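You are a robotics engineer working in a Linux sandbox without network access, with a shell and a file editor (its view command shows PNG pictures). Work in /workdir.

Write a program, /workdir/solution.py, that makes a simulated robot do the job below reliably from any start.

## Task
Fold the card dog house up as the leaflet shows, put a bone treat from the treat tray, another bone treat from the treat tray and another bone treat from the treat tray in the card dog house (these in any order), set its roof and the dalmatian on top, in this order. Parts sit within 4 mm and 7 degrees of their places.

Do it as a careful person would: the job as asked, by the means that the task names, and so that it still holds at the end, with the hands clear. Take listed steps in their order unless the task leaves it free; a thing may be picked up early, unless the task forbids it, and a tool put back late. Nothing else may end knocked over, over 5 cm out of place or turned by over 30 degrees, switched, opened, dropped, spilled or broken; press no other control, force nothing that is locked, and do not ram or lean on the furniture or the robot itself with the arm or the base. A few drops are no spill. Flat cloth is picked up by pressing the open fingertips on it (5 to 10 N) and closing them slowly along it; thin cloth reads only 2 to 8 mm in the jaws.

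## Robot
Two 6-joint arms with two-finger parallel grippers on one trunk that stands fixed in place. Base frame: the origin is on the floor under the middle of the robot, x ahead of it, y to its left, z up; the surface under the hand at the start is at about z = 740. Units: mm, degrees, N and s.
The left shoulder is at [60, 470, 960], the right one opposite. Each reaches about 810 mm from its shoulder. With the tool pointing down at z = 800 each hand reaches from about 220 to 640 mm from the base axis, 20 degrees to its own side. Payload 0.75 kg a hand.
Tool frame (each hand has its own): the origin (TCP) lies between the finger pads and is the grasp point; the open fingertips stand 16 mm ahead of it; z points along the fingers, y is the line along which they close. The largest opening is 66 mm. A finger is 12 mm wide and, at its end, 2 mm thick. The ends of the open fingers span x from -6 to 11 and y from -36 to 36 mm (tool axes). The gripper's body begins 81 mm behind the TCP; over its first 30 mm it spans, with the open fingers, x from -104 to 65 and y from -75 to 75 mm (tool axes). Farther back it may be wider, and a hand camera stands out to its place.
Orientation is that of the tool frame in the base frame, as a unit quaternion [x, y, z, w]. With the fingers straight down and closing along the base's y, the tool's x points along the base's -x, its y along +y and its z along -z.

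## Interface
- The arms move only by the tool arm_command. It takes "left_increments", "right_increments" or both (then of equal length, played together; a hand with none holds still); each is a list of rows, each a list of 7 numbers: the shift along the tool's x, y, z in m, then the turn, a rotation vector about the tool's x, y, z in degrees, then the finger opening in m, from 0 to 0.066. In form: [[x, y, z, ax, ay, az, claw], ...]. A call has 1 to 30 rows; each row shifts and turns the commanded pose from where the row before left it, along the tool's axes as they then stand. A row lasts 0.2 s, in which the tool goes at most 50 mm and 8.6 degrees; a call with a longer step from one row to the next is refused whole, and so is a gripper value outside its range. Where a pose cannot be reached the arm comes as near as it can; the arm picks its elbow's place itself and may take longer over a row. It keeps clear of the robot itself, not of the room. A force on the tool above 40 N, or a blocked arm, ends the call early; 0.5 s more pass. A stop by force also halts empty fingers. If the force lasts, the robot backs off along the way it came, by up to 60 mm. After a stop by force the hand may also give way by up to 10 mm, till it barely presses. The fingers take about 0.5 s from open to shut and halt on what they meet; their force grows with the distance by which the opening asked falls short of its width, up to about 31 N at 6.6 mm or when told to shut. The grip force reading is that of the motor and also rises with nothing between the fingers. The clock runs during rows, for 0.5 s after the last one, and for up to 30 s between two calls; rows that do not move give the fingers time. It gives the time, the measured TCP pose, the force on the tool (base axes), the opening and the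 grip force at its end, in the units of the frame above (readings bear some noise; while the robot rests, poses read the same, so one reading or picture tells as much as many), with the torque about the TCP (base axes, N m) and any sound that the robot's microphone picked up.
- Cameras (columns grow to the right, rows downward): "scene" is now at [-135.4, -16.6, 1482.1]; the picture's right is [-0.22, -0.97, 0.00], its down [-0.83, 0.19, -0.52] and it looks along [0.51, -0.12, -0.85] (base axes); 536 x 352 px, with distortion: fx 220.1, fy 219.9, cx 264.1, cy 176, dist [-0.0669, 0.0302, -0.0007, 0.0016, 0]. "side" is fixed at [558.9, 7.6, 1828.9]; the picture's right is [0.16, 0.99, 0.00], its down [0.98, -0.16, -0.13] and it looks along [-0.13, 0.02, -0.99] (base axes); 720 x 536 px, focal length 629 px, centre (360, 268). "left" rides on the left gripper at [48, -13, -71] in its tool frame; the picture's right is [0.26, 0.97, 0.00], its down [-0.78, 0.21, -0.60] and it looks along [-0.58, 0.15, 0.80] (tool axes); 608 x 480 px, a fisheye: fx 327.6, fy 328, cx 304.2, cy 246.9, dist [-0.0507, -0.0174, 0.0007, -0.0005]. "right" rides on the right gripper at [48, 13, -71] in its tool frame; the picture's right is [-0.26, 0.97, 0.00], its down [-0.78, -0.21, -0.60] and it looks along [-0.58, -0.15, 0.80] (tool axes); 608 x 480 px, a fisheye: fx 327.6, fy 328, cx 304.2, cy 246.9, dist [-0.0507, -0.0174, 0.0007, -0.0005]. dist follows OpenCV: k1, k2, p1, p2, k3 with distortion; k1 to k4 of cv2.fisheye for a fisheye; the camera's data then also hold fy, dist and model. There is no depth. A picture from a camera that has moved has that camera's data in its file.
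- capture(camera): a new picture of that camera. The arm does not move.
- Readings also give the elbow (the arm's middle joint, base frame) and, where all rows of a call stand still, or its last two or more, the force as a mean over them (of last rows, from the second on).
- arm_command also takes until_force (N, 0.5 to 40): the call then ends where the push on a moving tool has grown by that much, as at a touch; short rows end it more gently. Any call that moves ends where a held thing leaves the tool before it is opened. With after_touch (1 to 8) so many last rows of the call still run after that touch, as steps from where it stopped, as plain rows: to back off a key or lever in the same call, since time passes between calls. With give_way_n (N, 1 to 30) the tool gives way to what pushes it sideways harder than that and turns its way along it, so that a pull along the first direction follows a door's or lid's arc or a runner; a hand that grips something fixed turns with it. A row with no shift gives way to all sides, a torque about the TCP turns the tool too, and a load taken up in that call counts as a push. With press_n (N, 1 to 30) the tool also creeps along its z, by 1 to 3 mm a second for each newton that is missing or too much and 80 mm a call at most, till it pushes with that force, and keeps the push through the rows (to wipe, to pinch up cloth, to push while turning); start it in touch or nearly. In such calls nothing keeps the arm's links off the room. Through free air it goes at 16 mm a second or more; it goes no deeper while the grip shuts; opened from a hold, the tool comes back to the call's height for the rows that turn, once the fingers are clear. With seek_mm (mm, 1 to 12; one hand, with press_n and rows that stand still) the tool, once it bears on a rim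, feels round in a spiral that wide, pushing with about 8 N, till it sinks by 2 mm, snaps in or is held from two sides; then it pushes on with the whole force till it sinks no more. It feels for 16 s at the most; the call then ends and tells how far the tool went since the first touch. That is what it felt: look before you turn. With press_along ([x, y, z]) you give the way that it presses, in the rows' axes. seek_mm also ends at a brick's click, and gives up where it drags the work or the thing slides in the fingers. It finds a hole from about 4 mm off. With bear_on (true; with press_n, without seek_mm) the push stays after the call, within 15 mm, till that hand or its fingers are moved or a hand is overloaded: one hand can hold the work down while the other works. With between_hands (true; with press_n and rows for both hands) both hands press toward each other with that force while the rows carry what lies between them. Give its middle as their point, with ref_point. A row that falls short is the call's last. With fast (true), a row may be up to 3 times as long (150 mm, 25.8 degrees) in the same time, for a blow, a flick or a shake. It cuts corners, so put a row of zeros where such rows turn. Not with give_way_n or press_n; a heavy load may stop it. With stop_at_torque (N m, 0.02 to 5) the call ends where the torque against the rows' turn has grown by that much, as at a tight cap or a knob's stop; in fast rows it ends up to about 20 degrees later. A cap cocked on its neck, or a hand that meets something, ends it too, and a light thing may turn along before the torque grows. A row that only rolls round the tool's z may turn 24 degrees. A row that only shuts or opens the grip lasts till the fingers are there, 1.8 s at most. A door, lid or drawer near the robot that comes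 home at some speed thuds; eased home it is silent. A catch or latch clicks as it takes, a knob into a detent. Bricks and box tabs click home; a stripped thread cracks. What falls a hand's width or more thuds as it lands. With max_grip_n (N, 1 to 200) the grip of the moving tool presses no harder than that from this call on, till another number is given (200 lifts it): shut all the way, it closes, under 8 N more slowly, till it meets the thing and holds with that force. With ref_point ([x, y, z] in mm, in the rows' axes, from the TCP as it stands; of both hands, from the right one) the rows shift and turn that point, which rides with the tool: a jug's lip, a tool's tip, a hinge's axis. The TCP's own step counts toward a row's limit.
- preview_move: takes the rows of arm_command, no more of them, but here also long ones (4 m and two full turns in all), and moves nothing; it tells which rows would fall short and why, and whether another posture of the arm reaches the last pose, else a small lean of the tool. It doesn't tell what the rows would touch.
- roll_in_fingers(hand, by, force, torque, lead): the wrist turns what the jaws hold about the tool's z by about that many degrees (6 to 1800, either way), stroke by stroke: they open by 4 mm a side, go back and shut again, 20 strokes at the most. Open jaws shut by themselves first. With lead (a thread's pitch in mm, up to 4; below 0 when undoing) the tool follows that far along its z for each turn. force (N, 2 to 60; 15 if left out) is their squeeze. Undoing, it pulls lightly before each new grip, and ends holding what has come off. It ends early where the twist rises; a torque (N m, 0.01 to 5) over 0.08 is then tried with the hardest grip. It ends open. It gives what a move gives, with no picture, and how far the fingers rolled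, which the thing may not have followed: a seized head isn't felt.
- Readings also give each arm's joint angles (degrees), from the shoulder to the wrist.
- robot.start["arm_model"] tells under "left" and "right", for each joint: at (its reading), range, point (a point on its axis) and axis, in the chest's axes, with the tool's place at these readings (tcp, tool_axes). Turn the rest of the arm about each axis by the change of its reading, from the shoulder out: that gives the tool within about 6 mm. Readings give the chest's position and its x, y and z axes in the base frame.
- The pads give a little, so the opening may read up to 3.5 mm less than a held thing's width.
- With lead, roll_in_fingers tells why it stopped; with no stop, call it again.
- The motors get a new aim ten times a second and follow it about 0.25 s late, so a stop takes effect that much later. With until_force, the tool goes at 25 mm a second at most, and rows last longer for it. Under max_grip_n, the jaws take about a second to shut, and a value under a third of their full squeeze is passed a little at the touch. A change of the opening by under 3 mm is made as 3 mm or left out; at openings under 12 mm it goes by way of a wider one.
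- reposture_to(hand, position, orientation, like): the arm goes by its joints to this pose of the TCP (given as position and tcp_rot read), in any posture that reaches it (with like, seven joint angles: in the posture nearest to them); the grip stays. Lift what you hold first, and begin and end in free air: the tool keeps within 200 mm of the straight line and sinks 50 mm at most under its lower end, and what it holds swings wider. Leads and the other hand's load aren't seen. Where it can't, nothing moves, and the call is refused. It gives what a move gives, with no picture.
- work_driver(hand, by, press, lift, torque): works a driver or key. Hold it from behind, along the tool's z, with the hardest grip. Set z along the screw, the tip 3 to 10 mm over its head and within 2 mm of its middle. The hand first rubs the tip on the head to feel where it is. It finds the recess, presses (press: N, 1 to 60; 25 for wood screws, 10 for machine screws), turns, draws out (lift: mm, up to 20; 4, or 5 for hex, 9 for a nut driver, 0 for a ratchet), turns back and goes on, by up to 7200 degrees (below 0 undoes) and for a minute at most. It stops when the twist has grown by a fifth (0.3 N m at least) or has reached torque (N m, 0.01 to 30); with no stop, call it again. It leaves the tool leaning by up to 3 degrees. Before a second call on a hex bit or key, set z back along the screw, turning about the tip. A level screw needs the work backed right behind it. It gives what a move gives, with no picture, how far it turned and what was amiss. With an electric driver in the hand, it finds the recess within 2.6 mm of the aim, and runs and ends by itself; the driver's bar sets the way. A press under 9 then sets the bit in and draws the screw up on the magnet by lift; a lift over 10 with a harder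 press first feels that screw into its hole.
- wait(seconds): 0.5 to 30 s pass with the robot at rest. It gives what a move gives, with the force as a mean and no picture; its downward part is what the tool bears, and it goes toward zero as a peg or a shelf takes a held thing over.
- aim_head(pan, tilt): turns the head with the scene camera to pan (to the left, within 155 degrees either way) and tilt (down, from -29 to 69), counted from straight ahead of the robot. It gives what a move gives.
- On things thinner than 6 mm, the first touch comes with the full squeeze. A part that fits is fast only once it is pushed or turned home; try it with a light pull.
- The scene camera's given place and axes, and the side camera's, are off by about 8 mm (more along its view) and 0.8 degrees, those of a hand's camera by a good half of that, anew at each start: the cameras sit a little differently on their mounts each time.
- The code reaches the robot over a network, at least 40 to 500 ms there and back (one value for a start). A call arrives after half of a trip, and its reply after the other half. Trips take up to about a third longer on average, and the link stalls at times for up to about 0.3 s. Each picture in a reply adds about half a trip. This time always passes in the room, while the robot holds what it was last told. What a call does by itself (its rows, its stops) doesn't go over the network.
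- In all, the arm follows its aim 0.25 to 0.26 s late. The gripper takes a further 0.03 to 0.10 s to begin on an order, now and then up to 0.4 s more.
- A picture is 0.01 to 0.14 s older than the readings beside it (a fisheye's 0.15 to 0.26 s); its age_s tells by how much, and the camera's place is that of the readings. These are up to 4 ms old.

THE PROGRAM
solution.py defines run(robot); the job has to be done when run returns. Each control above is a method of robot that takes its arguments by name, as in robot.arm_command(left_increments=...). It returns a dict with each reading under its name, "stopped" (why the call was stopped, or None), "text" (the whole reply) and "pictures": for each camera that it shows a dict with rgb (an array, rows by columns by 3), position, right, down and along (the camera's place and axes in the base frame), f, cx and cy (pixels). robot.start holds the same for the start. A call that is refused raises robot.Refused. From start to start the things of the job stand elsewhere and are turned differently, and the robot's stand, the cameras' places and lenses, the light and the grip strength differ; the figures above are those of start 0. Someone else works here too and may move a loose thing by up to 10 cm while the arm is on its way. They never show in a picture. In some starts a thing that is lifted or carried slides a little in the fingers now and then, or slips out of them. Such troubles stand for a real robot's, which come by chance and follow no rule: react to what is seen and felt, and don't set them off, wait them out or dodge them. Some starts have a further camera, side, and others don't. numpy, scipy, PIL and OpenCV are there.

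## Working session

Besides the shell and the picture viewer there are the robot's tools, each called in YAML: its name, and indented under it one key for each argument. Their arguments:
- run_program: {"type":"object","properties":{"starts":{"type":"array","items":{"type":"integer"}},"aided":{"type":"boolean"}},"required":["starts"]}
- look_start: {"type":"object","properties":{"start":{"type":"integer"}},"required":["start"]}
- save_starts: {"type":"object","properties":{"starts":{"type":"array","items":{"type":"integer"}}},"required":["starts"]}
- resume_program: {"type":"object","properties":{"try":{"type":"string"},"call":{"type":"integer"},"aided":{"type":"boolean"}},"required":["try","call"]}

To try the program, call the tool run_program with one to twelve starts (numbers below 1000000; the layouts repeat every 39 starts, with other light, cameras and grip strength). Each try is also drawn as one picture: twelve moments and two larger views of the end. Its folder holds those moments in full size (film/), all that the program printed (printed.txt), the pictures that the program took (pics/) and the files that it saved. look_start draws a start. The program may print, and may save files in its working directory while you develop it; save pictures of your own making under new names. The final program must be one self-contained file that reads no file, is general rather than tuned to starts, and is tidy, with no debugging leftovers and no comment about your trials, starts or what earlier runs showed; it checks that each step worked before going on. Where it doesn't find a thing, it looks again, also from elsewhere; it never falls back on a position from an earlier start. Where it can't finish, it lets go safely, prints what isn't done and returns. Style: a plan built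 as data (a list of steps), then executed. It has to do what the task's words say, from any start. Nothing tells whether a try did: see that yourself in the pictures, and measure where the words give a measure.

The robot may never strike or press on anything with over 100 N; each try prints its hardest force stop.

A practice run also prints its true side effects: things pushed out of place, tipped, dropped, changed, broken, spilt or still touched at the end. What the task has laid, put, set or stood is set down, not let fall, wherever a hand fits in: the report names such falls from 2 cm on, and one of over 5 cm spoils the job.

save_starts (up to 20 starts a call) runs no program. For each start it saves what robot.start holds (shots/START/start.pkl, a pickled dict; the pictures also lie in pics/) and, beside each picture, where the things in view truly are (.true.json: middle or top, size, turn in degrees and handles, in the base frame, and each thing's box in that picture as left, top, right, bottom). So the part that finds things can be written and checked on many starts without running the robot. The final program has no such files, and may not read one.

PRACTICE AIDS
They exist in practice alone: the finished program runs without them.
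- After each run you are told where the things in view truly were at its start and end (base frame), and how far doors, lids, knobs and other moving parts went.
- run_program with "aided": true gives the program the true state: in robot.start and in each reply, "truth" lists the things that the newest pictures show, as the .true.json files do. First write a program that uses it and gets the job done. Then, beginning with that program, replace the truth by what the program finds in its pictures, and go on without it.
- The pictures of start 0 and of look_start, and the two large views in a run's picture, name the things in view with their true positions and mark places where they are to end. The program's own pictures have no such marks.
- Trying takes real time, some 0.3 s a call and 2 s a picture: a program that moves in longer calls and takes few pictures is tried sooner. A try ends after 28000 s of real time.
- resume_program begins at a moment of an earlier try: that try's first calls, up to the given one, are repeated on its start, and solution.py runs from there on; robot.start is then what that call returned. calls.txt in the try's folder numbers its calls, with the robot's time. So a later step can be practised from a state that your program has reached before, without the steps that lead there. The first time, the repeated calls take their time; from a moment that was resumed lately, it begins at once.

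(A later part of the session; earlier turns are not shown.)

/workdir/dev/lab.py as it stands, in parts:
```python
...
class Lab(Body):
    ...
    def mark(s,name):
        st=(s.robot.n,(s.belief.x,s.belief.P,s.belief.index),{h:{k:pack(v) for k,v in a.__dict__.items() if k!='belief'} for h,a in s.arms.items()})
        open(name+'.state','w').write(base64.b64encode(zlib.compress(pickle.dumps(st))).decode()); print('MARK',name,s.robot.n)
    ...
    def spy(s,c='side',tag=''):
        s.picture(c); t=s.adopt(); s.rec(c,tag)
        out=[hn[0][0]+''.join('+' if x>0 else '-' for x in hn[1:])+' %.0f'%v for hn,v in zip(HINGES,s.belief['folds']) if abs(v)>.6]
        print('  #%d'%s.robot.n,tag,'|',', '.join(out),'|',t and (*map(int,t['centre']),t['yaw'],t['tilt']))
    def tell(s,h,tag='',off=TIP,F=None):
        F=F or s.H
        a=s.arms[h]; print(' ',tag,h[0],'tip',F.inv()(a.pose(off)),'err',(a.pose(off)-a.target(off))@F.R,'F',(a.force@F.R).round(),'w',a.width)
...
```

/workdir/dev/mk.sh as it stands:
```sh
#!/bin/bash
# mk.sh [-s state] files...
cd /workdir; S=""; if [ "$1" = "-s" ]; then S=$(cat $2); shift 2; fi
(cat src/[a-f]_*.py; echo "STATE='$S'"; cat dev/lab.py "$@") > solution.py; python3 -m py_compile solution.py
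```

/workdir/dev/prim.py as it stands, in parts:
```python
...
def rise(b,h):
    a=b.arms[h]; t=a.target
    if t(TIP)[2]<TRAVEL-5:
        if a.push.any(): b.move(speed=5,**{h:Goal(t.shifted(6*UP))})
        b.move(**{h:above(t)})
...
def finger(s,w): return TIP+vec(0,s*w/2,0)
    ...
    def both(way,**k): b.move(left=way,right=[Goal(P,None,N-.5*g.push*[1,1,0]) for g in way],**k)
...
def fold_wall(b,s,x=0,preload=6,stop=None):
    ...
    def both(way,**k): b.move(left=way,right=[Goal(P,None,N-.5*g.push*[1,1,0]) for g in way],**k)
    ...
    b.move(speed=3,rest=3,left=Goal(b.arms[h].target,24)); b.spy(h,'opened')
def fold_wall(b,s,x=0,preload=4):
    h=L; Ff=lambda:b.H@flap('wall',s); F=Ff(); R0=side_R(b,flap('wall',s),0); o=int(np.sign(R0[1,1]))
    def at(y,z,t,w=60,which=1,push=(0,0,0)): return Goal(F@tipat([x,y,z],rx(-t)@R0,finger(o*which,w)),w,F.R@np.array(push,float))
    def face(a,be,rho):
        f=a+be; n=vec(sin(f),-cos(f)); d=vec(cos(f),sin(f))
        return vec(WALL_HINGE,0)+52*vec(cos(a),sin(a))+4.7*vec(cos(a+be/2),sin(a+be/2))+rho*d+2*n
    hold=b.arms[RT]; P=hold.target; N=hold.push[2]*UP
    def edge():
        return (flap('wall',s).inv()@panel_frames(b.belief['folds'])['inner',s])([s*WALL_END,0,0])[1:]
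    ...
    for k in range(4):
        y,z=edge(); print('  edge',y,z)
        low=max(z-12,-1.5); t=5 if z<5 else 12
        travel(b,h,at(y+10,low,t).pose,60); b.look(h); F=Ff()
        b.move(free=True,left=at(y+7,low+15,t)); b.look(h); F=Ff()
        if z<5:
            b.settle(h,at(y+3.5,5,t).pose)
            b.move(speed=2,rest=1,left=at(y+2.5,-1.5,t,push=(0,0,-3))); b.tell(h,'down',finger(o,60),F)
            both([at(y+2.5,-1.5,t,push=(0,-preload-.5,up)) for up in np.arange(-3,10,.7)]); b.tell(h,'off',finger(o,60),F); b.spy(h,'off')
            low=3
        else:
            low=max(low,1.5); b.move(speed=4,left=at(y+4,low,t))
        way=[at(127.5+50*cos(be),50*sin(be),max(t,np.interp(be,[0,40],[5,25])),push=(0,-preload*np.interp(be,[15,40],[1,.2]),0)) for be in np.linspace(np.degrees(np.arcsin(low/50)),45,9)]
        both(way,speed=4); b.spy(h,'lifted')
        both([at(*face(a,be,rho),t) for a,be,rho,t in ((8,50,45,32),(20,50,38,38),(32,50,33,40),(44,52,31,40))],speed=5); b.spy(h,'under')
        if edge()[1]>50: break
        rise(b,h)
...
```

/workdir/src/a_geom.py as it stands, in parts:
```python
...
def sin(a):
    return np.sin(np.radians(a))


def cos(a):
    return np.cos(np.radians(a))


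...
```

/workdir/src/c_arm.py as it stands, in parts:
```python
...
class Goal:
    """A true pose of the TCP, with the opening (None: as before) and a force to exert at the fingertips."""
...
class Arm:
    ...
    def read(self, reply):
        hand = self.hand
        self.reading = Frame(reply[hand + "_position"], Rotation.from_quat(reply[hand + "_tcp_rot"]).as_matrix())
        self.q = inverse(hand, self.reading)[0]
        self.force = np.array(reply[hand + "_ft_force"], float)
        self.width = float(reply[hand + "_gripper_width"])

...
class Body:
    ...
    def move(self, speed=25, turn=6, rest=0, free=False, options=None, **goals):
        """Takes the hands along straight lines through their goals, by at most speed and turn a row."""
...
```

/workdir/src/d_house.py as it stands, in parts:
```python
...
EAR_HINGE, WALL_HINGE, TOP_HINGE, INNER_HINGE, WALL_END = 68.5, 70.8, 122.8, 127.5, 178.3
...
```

resume_program:
  try: "018_start6"
  call: 64
  aided: true

```text
start 6: the program ran to its end; ended at 368 s after 147 calls; force stops 1, the hardest at 42 N; side effects: kennel front is still touched; picture: runs/023_start6/film.png
truly, at the start (base frame, mm): card dog house middle [345.0, 31.0, 741.0], turned 165.0 degrees; bone treat middle [438.0, 262.0, 753.0], turned -100.0 degrees; card dog house inside top [344.0, 27.0, 742.0], turned 165.0 degrees; bone treat middle [322.0, 306.0, 753.0], turned -114.0 degrees; bone treat middle [380.0, 284.0, 753.0], turned -107.0 degrees; red dog house roof middle [438.0, -321.0, 792.0], turned -23.0 degrees; stamped dalmatian middle [289.0, -365.0, 804.0], turned -99.0 degrees; card dog house back gable middle [319.0, -63.0, 741.0], turned to -0.0 degrees (shut 90.0, open 0.0); treat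 tray middle [380.0, 284.0, 746.0], turned -107.0 degrees; card dog house left back ear middle [413.0, -71.0, 741.0], turned to 0.0 degrees (shut 90.0, open 0.0); card dog house front gable middle [371.0, 125.0, 741.0], turned to -0.0 degrees (shut 90.0, open 0.0); card dog house right front ear middle [277.0, 134.0, 741.0], turned to 0.0 degrees (shut 90.0, open 0.0); card dog house right back ear middle [234.0, -22.0, 741.0], turned to 0.0 degrees (shut 90.0, open 0.0); card dog house left front ear middle [456.0, 84.0, 741.0], turned to -0.0 degrees (shut 90.0, open 0.0); card dog house left outer wall middle [439.0, 5.0, 741.0], turned to 0.0 degrees (shut 90.0, open 0.0); card dog house left wall top middle [466.0, -2.0, 741.0], turned to -0.0 degrees (shut 90.0, open 0.0)
truly, at the end (base frame, mm): card dog house middle [333.0, -70.0, 741.0], turned 177.0 degrees; bone treat middle [438.0, 262.0, 753.0], turned -100.0 degrees; card dog house inside top [333.0, -74.0, 742.0], turned 177.0 degrees; bone treat middle [322.0, 306.0, 753.0], turned -114.0 degrees; bone treat middle [380.0, 284.0, 753.0], turned -107.0 degrees; red dog house roof middle [438.0, -321.0, 792.0], turned -23.0 degrees; stamped dalmatian middle [289.0, -365.0, 804.0], turned -99.0 degrees; card dog house front gable middle [337.0, 27.0, 741.0], turned to 0.0 degrees (shut 90.0, open 0.0); card dog house right front ear middle [244.0, 14.0, 742.0], turned to 1.2 degrees (shut 90.0, open 0.0); card dog house right outer wall middle [236.0, -66.0, 741.0], turned to 0.0 degrees (shut 90.0, open 0.0); card dog house right wall top middle [208.0, -65.0, 741.0], turned to 0.2 degrees (shut 90.0, open 0.0); card dog house left front ear middle [429.0, 6.0, 741.0], turned to 0.1 degrees (shut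 90.0, open 0.0); card dog house right inner wall middle [180.0, -63.0, 741.0], turned to -0.0 degrees (shut 90.0, open 0.0); card dog house right back ear middle [237.0, -147.0, 741.0], turned to 1.1 degrees (shut 90.0, open 0.0); card dog house left outer wall middle [430.0, -75.0, 741.0], turned to 0.0 degrees (shut 90.0, open 0.0); card dog house back gable middle [329.0, -168.0, 741.0], turned to 0.0 degrees (shut 90.0, open 0.0)
truly, parts that move: card dog house back gable turns from 90 (shut) to 0 (open) degrees: -0 at the start, -0 to -0 on the way, 0 at the end; card dog house left back ear turns from 90 (shut) to 0 (open) degrees: 0 at the start, 0 to 0 on the way, 0 at the end; card dog house front gable turns from 90 (shut) to 0 (open) degrees: -0 at the start, -0 to 5.5 on the way, 0 at the end; card dog house right front ear turns from 90 (shut) to 0 (open) degrees: 0 at the start, 0 to 1.8 on the way, 1.2 at the end; card dog house right back ear turns from 90 (shut) to 0 (open) degrees: 0 at the start, 0 to 2.1 on the way, 1.1 at the end; card dog house left front ear turns from 90 (shut) to 0 (open) degrees: -0 at the start, -0 to 0.1 on the way, 0.1 at the end; card dog house left outer wall turns from 90 (shut) to 0 (open) degrees: 0 at the start, -0.1 to 0.1 on the way, 0 at the end; card dog house left wall top turns from 90 (shut) to 0 (open) degrees: -0 at the start, -0 to -0 on the way, 0 at the end
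  press r tip [100.1  22.8   2. ] err [0.1 0.8 1.1] F [-1.  2. 20.] w 9.2
5 2 fast down 3.9 -0.8 top -2.5 7.3 edge z 6.2 OK
5 2 ramp down 3.8 -0.3 top -5.5 9.8 edge z 8.0 OK
5 2 slow down 3.6 -0.6 top -1.5 9.2 edge z 7.7 OK
5 4 fast down 3.4 -0.6 top -2.9 10.5 edge z 9.2 OK
5 4 ramp down 4.4 -0.8 top -2.6 7.9 edge z 6.5 OK
5 4 slow down 2.8 -0.6 top -2.9 8.7 edge z 6.0 OK
5 7 fast down 3.9 -0.4 top -23.6 7.3 edge z 5.2 OK
5 7 ramp down 1.7 -0.6 top -23.0 10.3 edge z 8.2 OK
5 7 slow down 3.2 -0.4 top -12.9 8.7 edge z 7.0 OK
0 2 fast down 2.9 1.1 top -17.3 8.3 edge z -0.0 --
0 2 ramp down 2.2 1.4 top -16.7 11.1 edge z 0.2 --
0 2 slow down 2.7 1.0 top -1.2 6.5 edge z 5.4 OK
0 4 fast down 3.5 1.3 top -22.5 10.3 edge z 1.0 --
0 4 ramp down 3.0 1.4 top -10.4 9.8 edge z 0.8 --
0 4 slow down 3.0 1.0 top -28.9 9.3 edge z 0.7 --
0 7 fast down 1.0 1.2 top -32.8 0.4 edge z 0.0 --
0 7 ramp down 2.9 1.2 top -3.7 -0.4 edge z 0.0 --
STOPPED stopped in row 3 (left hand): the force on the tool passed its limit at 42 N (the readings are from after the stop); the commanded pose is now the measured one
  #211  | e+- 1, e++ 1 | (333, -70, 741, 177.0, 0)
```

```bash
cd /workdir; python3 - <<'EOF'
s=open('dev/prim.py').read()
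i=s.rindex("            both([at(y+2.5,-1.5,t,push=(0,-preload-.5,up))")
s=s[:i]+'''            both([at(y,-1,t,push=(0,-preload,-1))]*2+[at(y-.5,z,t,push=(0,-preload,0)) for z in (0,1,2)])
            low=3.5
        else:
            low=max(low,1.5); b.move(speed=4,left=at(y+4,low,t))
        way=[at(127.5+50*cos(be),50*sin(be),max(t,np.interp(be,[0,40],[5,25])),push=(0,-preload*np.interp(be,[15,40],[1,.2]),0)) for be in np.linspace(np.degrees(np.arcsin(low/50)),45,9)]
        way+=[at(*face(a,be,rho),t) for a,be,rho,t in ((8,50,45,32),(20,50,38,38),(32,50,33,40),(44,52,31,40))]
        both(way,speed=5); b.spy(h,'under')
        if edge()[1]>50: break
        rise(b,h)
    else: return
    b.mark('l')
    b.move(speed=5,left=[at(*face(a,be,rho),40) for a,be,rho in ((58,45,30),(72,42,29),(82,44,27),(88,52,24))]); b.spy(h,'90')
    b.move(speed=4,left=[at(*face(a,be,rho),40) for a,be,rho in ((90,62,21),(90,70,18))]); b.tell(h,'up',finger(o,60),F); b.spy(h,'up')
    y,z=face(90,70,18)
    b.move(left=[at(y,z,40,w) for w in np.linspace(60,14,10)]); b.spy(h,'closed')
    b.move(turn=4,left=at(y,z,0,14)); b.spy(h,'upright')
    b.move(left=[at(y-14,z,0,w,-1) for w in np.linspace(14,54,11)]); b.spy(h,'open')
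    b.move(speed=4,left=at(y-12,39,0,54,-1)); b.spy(h,'down')
    def grip(z,w): return at(WALL_HINGE+1.5,z,0,w)
    b.move(speed=4,left=[grip(39,w) for w in np.linspace(54,31,6)]); b.spy(h,'straddle')
    b.move(speed=4,left=[grip(z,w) for z,w in ((30,31),(22,28),(17,22),(15,16))]); b.tell(h,'near',F=F); b.spy(h,'near')
    b.mark('n')
    for w in (12,0):
        b.move(speed=3,rest=3,left=Goal(grip(15,max(w,7)).pose,w)); b.tell(h,'shut',F=F); b.spy(h,'shut')
    b.move(speed=3,rest=3,left=Goal(b.arms[h].target,24)); b.spy(h,'opened')
'''
s=s.replace("def fold_wall(b,s,x=0,preload=4)","def fold_wall(b,s,x=0,preload=3)").replace("[grip(39,w) for w in np.linspace(54,31,6)]","[at(y-12,39,0,w,-1) for w in np.linspace(54,WALL_HINGE+1.5-y+12,7)]")
open('dev/prim.py','w').write(s)
EOF
cat > dev/e10.py <<'EOF'
def trial(b):
    fold_wall(b,1)
EOF
dev/mk.sh -s runs/020_start6/e.state dev/prim.py dev/e10.py
```

```text
(no output)
```

resume_program:
  try: "020_start6"
  call: 230
  aided: true

```text
start 6: the program ran to its end; ended at 581 s after 34 calls; force stops 0; side effects: kennel back is still touched; kennel right inner is still touched; picture: runs/024_start6/film.png
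truly, at the start (base frame, mm): card dog house middle [345.0, 31.0, 741.0], turned 165.0 degrees; bone treat middle [438.0, 262.0, 753.0], turned -100.0 degrees; card dog house inside top [344.0, 27.0, 742.0], turned 165.0 degrees; bone treat middle [322.0, 306.0, 753.0], turned -114.0 degrees; bone treat middle [380.0, 284.0, 753.0], turned -107.0 degrees; red dog house roof middle [438.0, -321.0, 792.0], turned -23.0 degrees; stamped dalmatian middle [289.0, -365.0, 804.0], turned -99.0 degrees; card dog house back gable middle [319.0, -63.0, 741.0], turned to -0.0 degrees (shut 90.0, open 0.0); treat tray middle [380.0, 284.0, 746.0], turned -107.0 degrees; card dog house left back ear middle [413.0, -71.0, 741.0], turned to 0.0 degrees (shut 90.0, open 0.0); card dog house front gable middle [371.0, 125.0, 741.0], turned to -0.0 degrees (shut 90.0, open 0.0); card dog house right front ear middle [277.0, 134.0, 741.0], turned to 0.0 degrees (shut 90.0, open 0.0); card dog house right back ear middle [234.0, -22.0, 741.0], turned to 0.0 degrees (shut 90.0, open 0.0); card dog house left front ear middle [456.0, 84.0, 741.0], turned to -0.0 degrees (shut 90.0, open 0.0); card dog house left outer wall middle [439.0, 5.0, 741.0], turned to 0.0 degrees (shut 90.0, open 0.0); card dog house left wall top middle [466.0, -2.0, 741.0], turned to -0.0 degrees (shut 90.0, open 0.0)
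truly, at the end (base frame, mm): card dog house middle [389.0, 14.0, 741.0], turned 93.0 degrees; bone treat middle [438.0, 263.0, 753.0], turned -100.0 degrees; card dog house inside top [385.0, 14.0, 742.0], turned 93.0 degrees; bone treat middle [322.0, 307.0, 753.0], turned -114.0 degrees; bone treat middle [380.0, 285.0, 753.0], turned -107.0 degrees; red dog house roof middle [438.0, -321.0, 792.0], turned -23.0 degrees; stamped dalmatian middle [289.0, -365.0, 804.0], turned -99.0 degrees; card dog house right outer wall middle [385.0, 85.0, 767.0], turned to 89.2 degrees (shut 90.0, open 0.0); card dog house right inner wall middle [386.0, 72.0, 768.0], turned to 63.5 degrees (shut 90.0, open 0.0); card dog house right wall top middle [386.0, 83.0, 793.0], turned to 98.2 degrees (shut 90.0, open 0.0); card dog house right front ear middle [417.0, 84.0, 765.0], turned to 89.5 degrees (shut 90.0, open 0.0); card dog house right back ear middle [354.0, 81.0, 766.0], turned to 89.5 degrees (shut 90.0, open 0.0); card dog house back gable middle [333.0, 11.0, 783.0], turned to 89.8 degrees (shut 90.0, open 0.0); card dog house left back ear middle [332.0, -82.0, 765.0], turned to -13.3 degrees (shut 90.0, open 0.0); card dog house front gable middle [445.0, 17.0, 783.0], turned to 90.1 degrees (shut 90.0, open 0.0); card dog house left outer wall middle [394.0, -83.0, 741.0], turned to 0.8 degrees (shut 90.0, open 0.0)
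truly, parts that move: card dog house back gable turns from 90 (shut) to 0 (open) degrees: -0 at the start, -0 to 89.8 on the way, 89.8 at the end; card dog house left back ear turns from 90 (shut) to 0 (open) degrees: 0 at the start, -13.3 to 0 on the way, -13.3 at the end; card dog house front gable turns from 90 (shut) to 0 (open) degrees: -0 at the start, -0 to 90.2 on the way, 90.1 at the end; card dog house right front ear turns from 90 (shut) to 0 (open) degrees: 0 at the start, 0 to 90.1 on the way, 89.5 at the end; card dog house right back ear turns from 90 (shut) to 0 (open) degrees: 0 at the start, 0 to 90.1 on the way, 89.5 at the end; card dog house left front ear turns from 90 (shut) to 0 (open) degrees: -0 at the start, -12.8 to -0 on the way, -12.8 at the end; card dog house left outer wall turns from 90 (shut) to 0 (open) degrees: 0 at the start, 0 to 0.8 on the way, 0.8 at the end; card dog house left wall top turns from 90 (shut) to 0 (open) degrees: -0 at the start, -0 to 0.4 on the way, 0.4 at the end
  edge 178.29833070235455 0.5689738201285003
  down l tip [  0.5 180.2  -1.2] err [ 0.5 -0.6  0.3] F [-4.  4.  6.] w 59.9
  #242 under | g- 90, g+ 89, e-- -13, e-+ -13, e+- 89, e++ 87, o- 1, o+ 56, t+ 7, i+ 6 | (389, 14, 741, 92.0, 0)
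MARK l 242
  #244 90 | g- 90, g+ 89, e-- -13, e-+ -13, e+- 90, e++ 90, o- 1, o+ 90, t+ 24, i+ 12 | (389, 14, 741, 92.0, 0)
  up l tip [ 1.  50.5 66.7] err [ 1.  -1.4  2.8] F [ 1. -2.  5.] w 59.2
  #246 up | g- 90, g+ 89, e-- -13, e-+ -13, e+- 90, e++ 90, o- 1, o+ 90, t+ 43, i+ 12 | (389, 14, 741, 92.0, 0)
  #248 closed | g- 90, g+ 90, e-- -13, e-+ -13, e+- 90, e++ 90, o- 1, o+ 90, t+ 50, i+ 10 | (389, 14, 741, 92.0, 0)
  #250 upright | g- 90, g+ 90, e-- -13, e-+ -13, e+- 90, e++ 90, o- 1, o+ 90, t+ 59, i+ 11 | (389, 14, 741, 92.0, 0)
  #252 open | g- 90, g+ 90, e-- -13, e-+ -13, e+- 89, e++ 89, o- 1, o+ 86, t+ 66, i+ 10 | (389, 14, 741, 92.0, 0)
  #254 down | g- 90, g+ 90, e-- -13, e-+ -13, e+- 89, e++ 89, o- 1, o+ 82, t+ 81, i+ 33 | (389, 14, 741, 92.0, 0)
  #256 straddle | g- 90, g+ 90, e-- -13, e-+ -13, e+- 89, e++ 89, o- 1, o+ 88, t+ 83, i+ 33 | (389, 14, 741, 92.0, 0)
  near l tip [ 4.1 59.9 23.2] err [ 4.1 -4.5  8.2] F [ 5. -8. -1.] w 16.3
  #258 near | g- 90, g+ 90, e-- -13, e-+ -13, e+- 90, e++ 90, o- 1, o+ 90, t+ 104, i+ 57 | (390, 13, 741, 92.0, 0)
MARK n 258
  shut l tip [ 3.5 61.3 23.1] err [ 3.5 -5.1  8.1] F [ 5. -7. -0.] w 14.4
  #260 shut | g- 90, g+ 90, e-- -13, e-+ -13, e+- 90, e++ 90, o- 1, o+ 89, t+ 101, i+ 62 | (390, 13, 741, 92.0, 0)
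  shut l tip [ 2.3 62.4 23.3] err [ 2.3 -6.4  8.3] F [ 5. -8.  1.] w 13.3
  #262 shut | g- 90, g+ 90, e-- -13, e-+ -13, e+- 90, e++ 90, o- 1, o+ 89, t+ 96, i+ 69 | (389, 14, 741, 93.0, 0)
  #264 opened | g- 90, g+ 90, e-- -13, e-+ -13, e+- 90, e++ 90, o- 1, o+ 89, t+ 98, i+ 64 | (389, 14, 741, 93.0, 0)
```

```bash
cd /workdir; ls; ls src dev runs; wc -l src/* dev/*.py
```

```text
__pycache__
dev
pics
runs
shots
solution.py
src
start0
v
dev:
an.py
an2.py
base0.py
bot.py
cam.py
e10.py
e11.py
e2.py
e3.py
e4.py
e5.py
e6.py
e7.py
e8.py
e9.py
exp.py
fing.py
fit.py
geo.py
kin.py
lab.py
lib.py
mk.sh
mont.py
prim.py
prim_old.py
rect.py
sh.py
t.py
table.py
tl.py
top.py
top2.py
truth.py

runs:
003_start1
004_start0
005_start30
006_start30
007_start30
008_start2
008_start25
008_start30
009_start30
010_start30
011_start30
012_start14
013_start14
014_start6
015_start6
016_start6
017_start6
018_start6
019_start6
020_start6
021_start6
022_start6
023_start6
024_start6

src:
a_geom.py
b_camera.py
c_arm.py
d_house.py
e_see.py
f_room.py
  155 src/a_geom.py
  165 src/b_camera.py
  248 src/c_arm.py
   87 src/d_house.py
   88 src/e_see.py
   32 src/f_room.py
   46 dev/an.py
   20 dev/an2.py
   38 dev/base0.py
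   45 dev/bot.py
   43 dev/cam.py
    2 dev/e10.py
   22 dev/e11.py
   17 dev/e2.py
   15 dev/e3.py
   27 dev/e4.py
   18 dev/e5.py
   23 dev/e6.py
   12 dev/e7.py
   16 dev/e8.py
   14 dev/e9.py
   44 dev/exp.py
   35 dev/fing.py
   98 dev/fit.py
   14 dev/geo.py
   33 dev/kin.py
   69 dev/lab.py
   18 dev/lib.py
   11 dev/mont.py
  213 dev/prim.py
  130 dev/prim_old.py
   10 dev/rect.py
   12 dev/sh.py
   27 dev/t.py
   12 dev/table.py
    3 dev/tl.py
   13 dev/top.py
   14 dev/top2.py
    8 dev/truth.py
 1897 total
```

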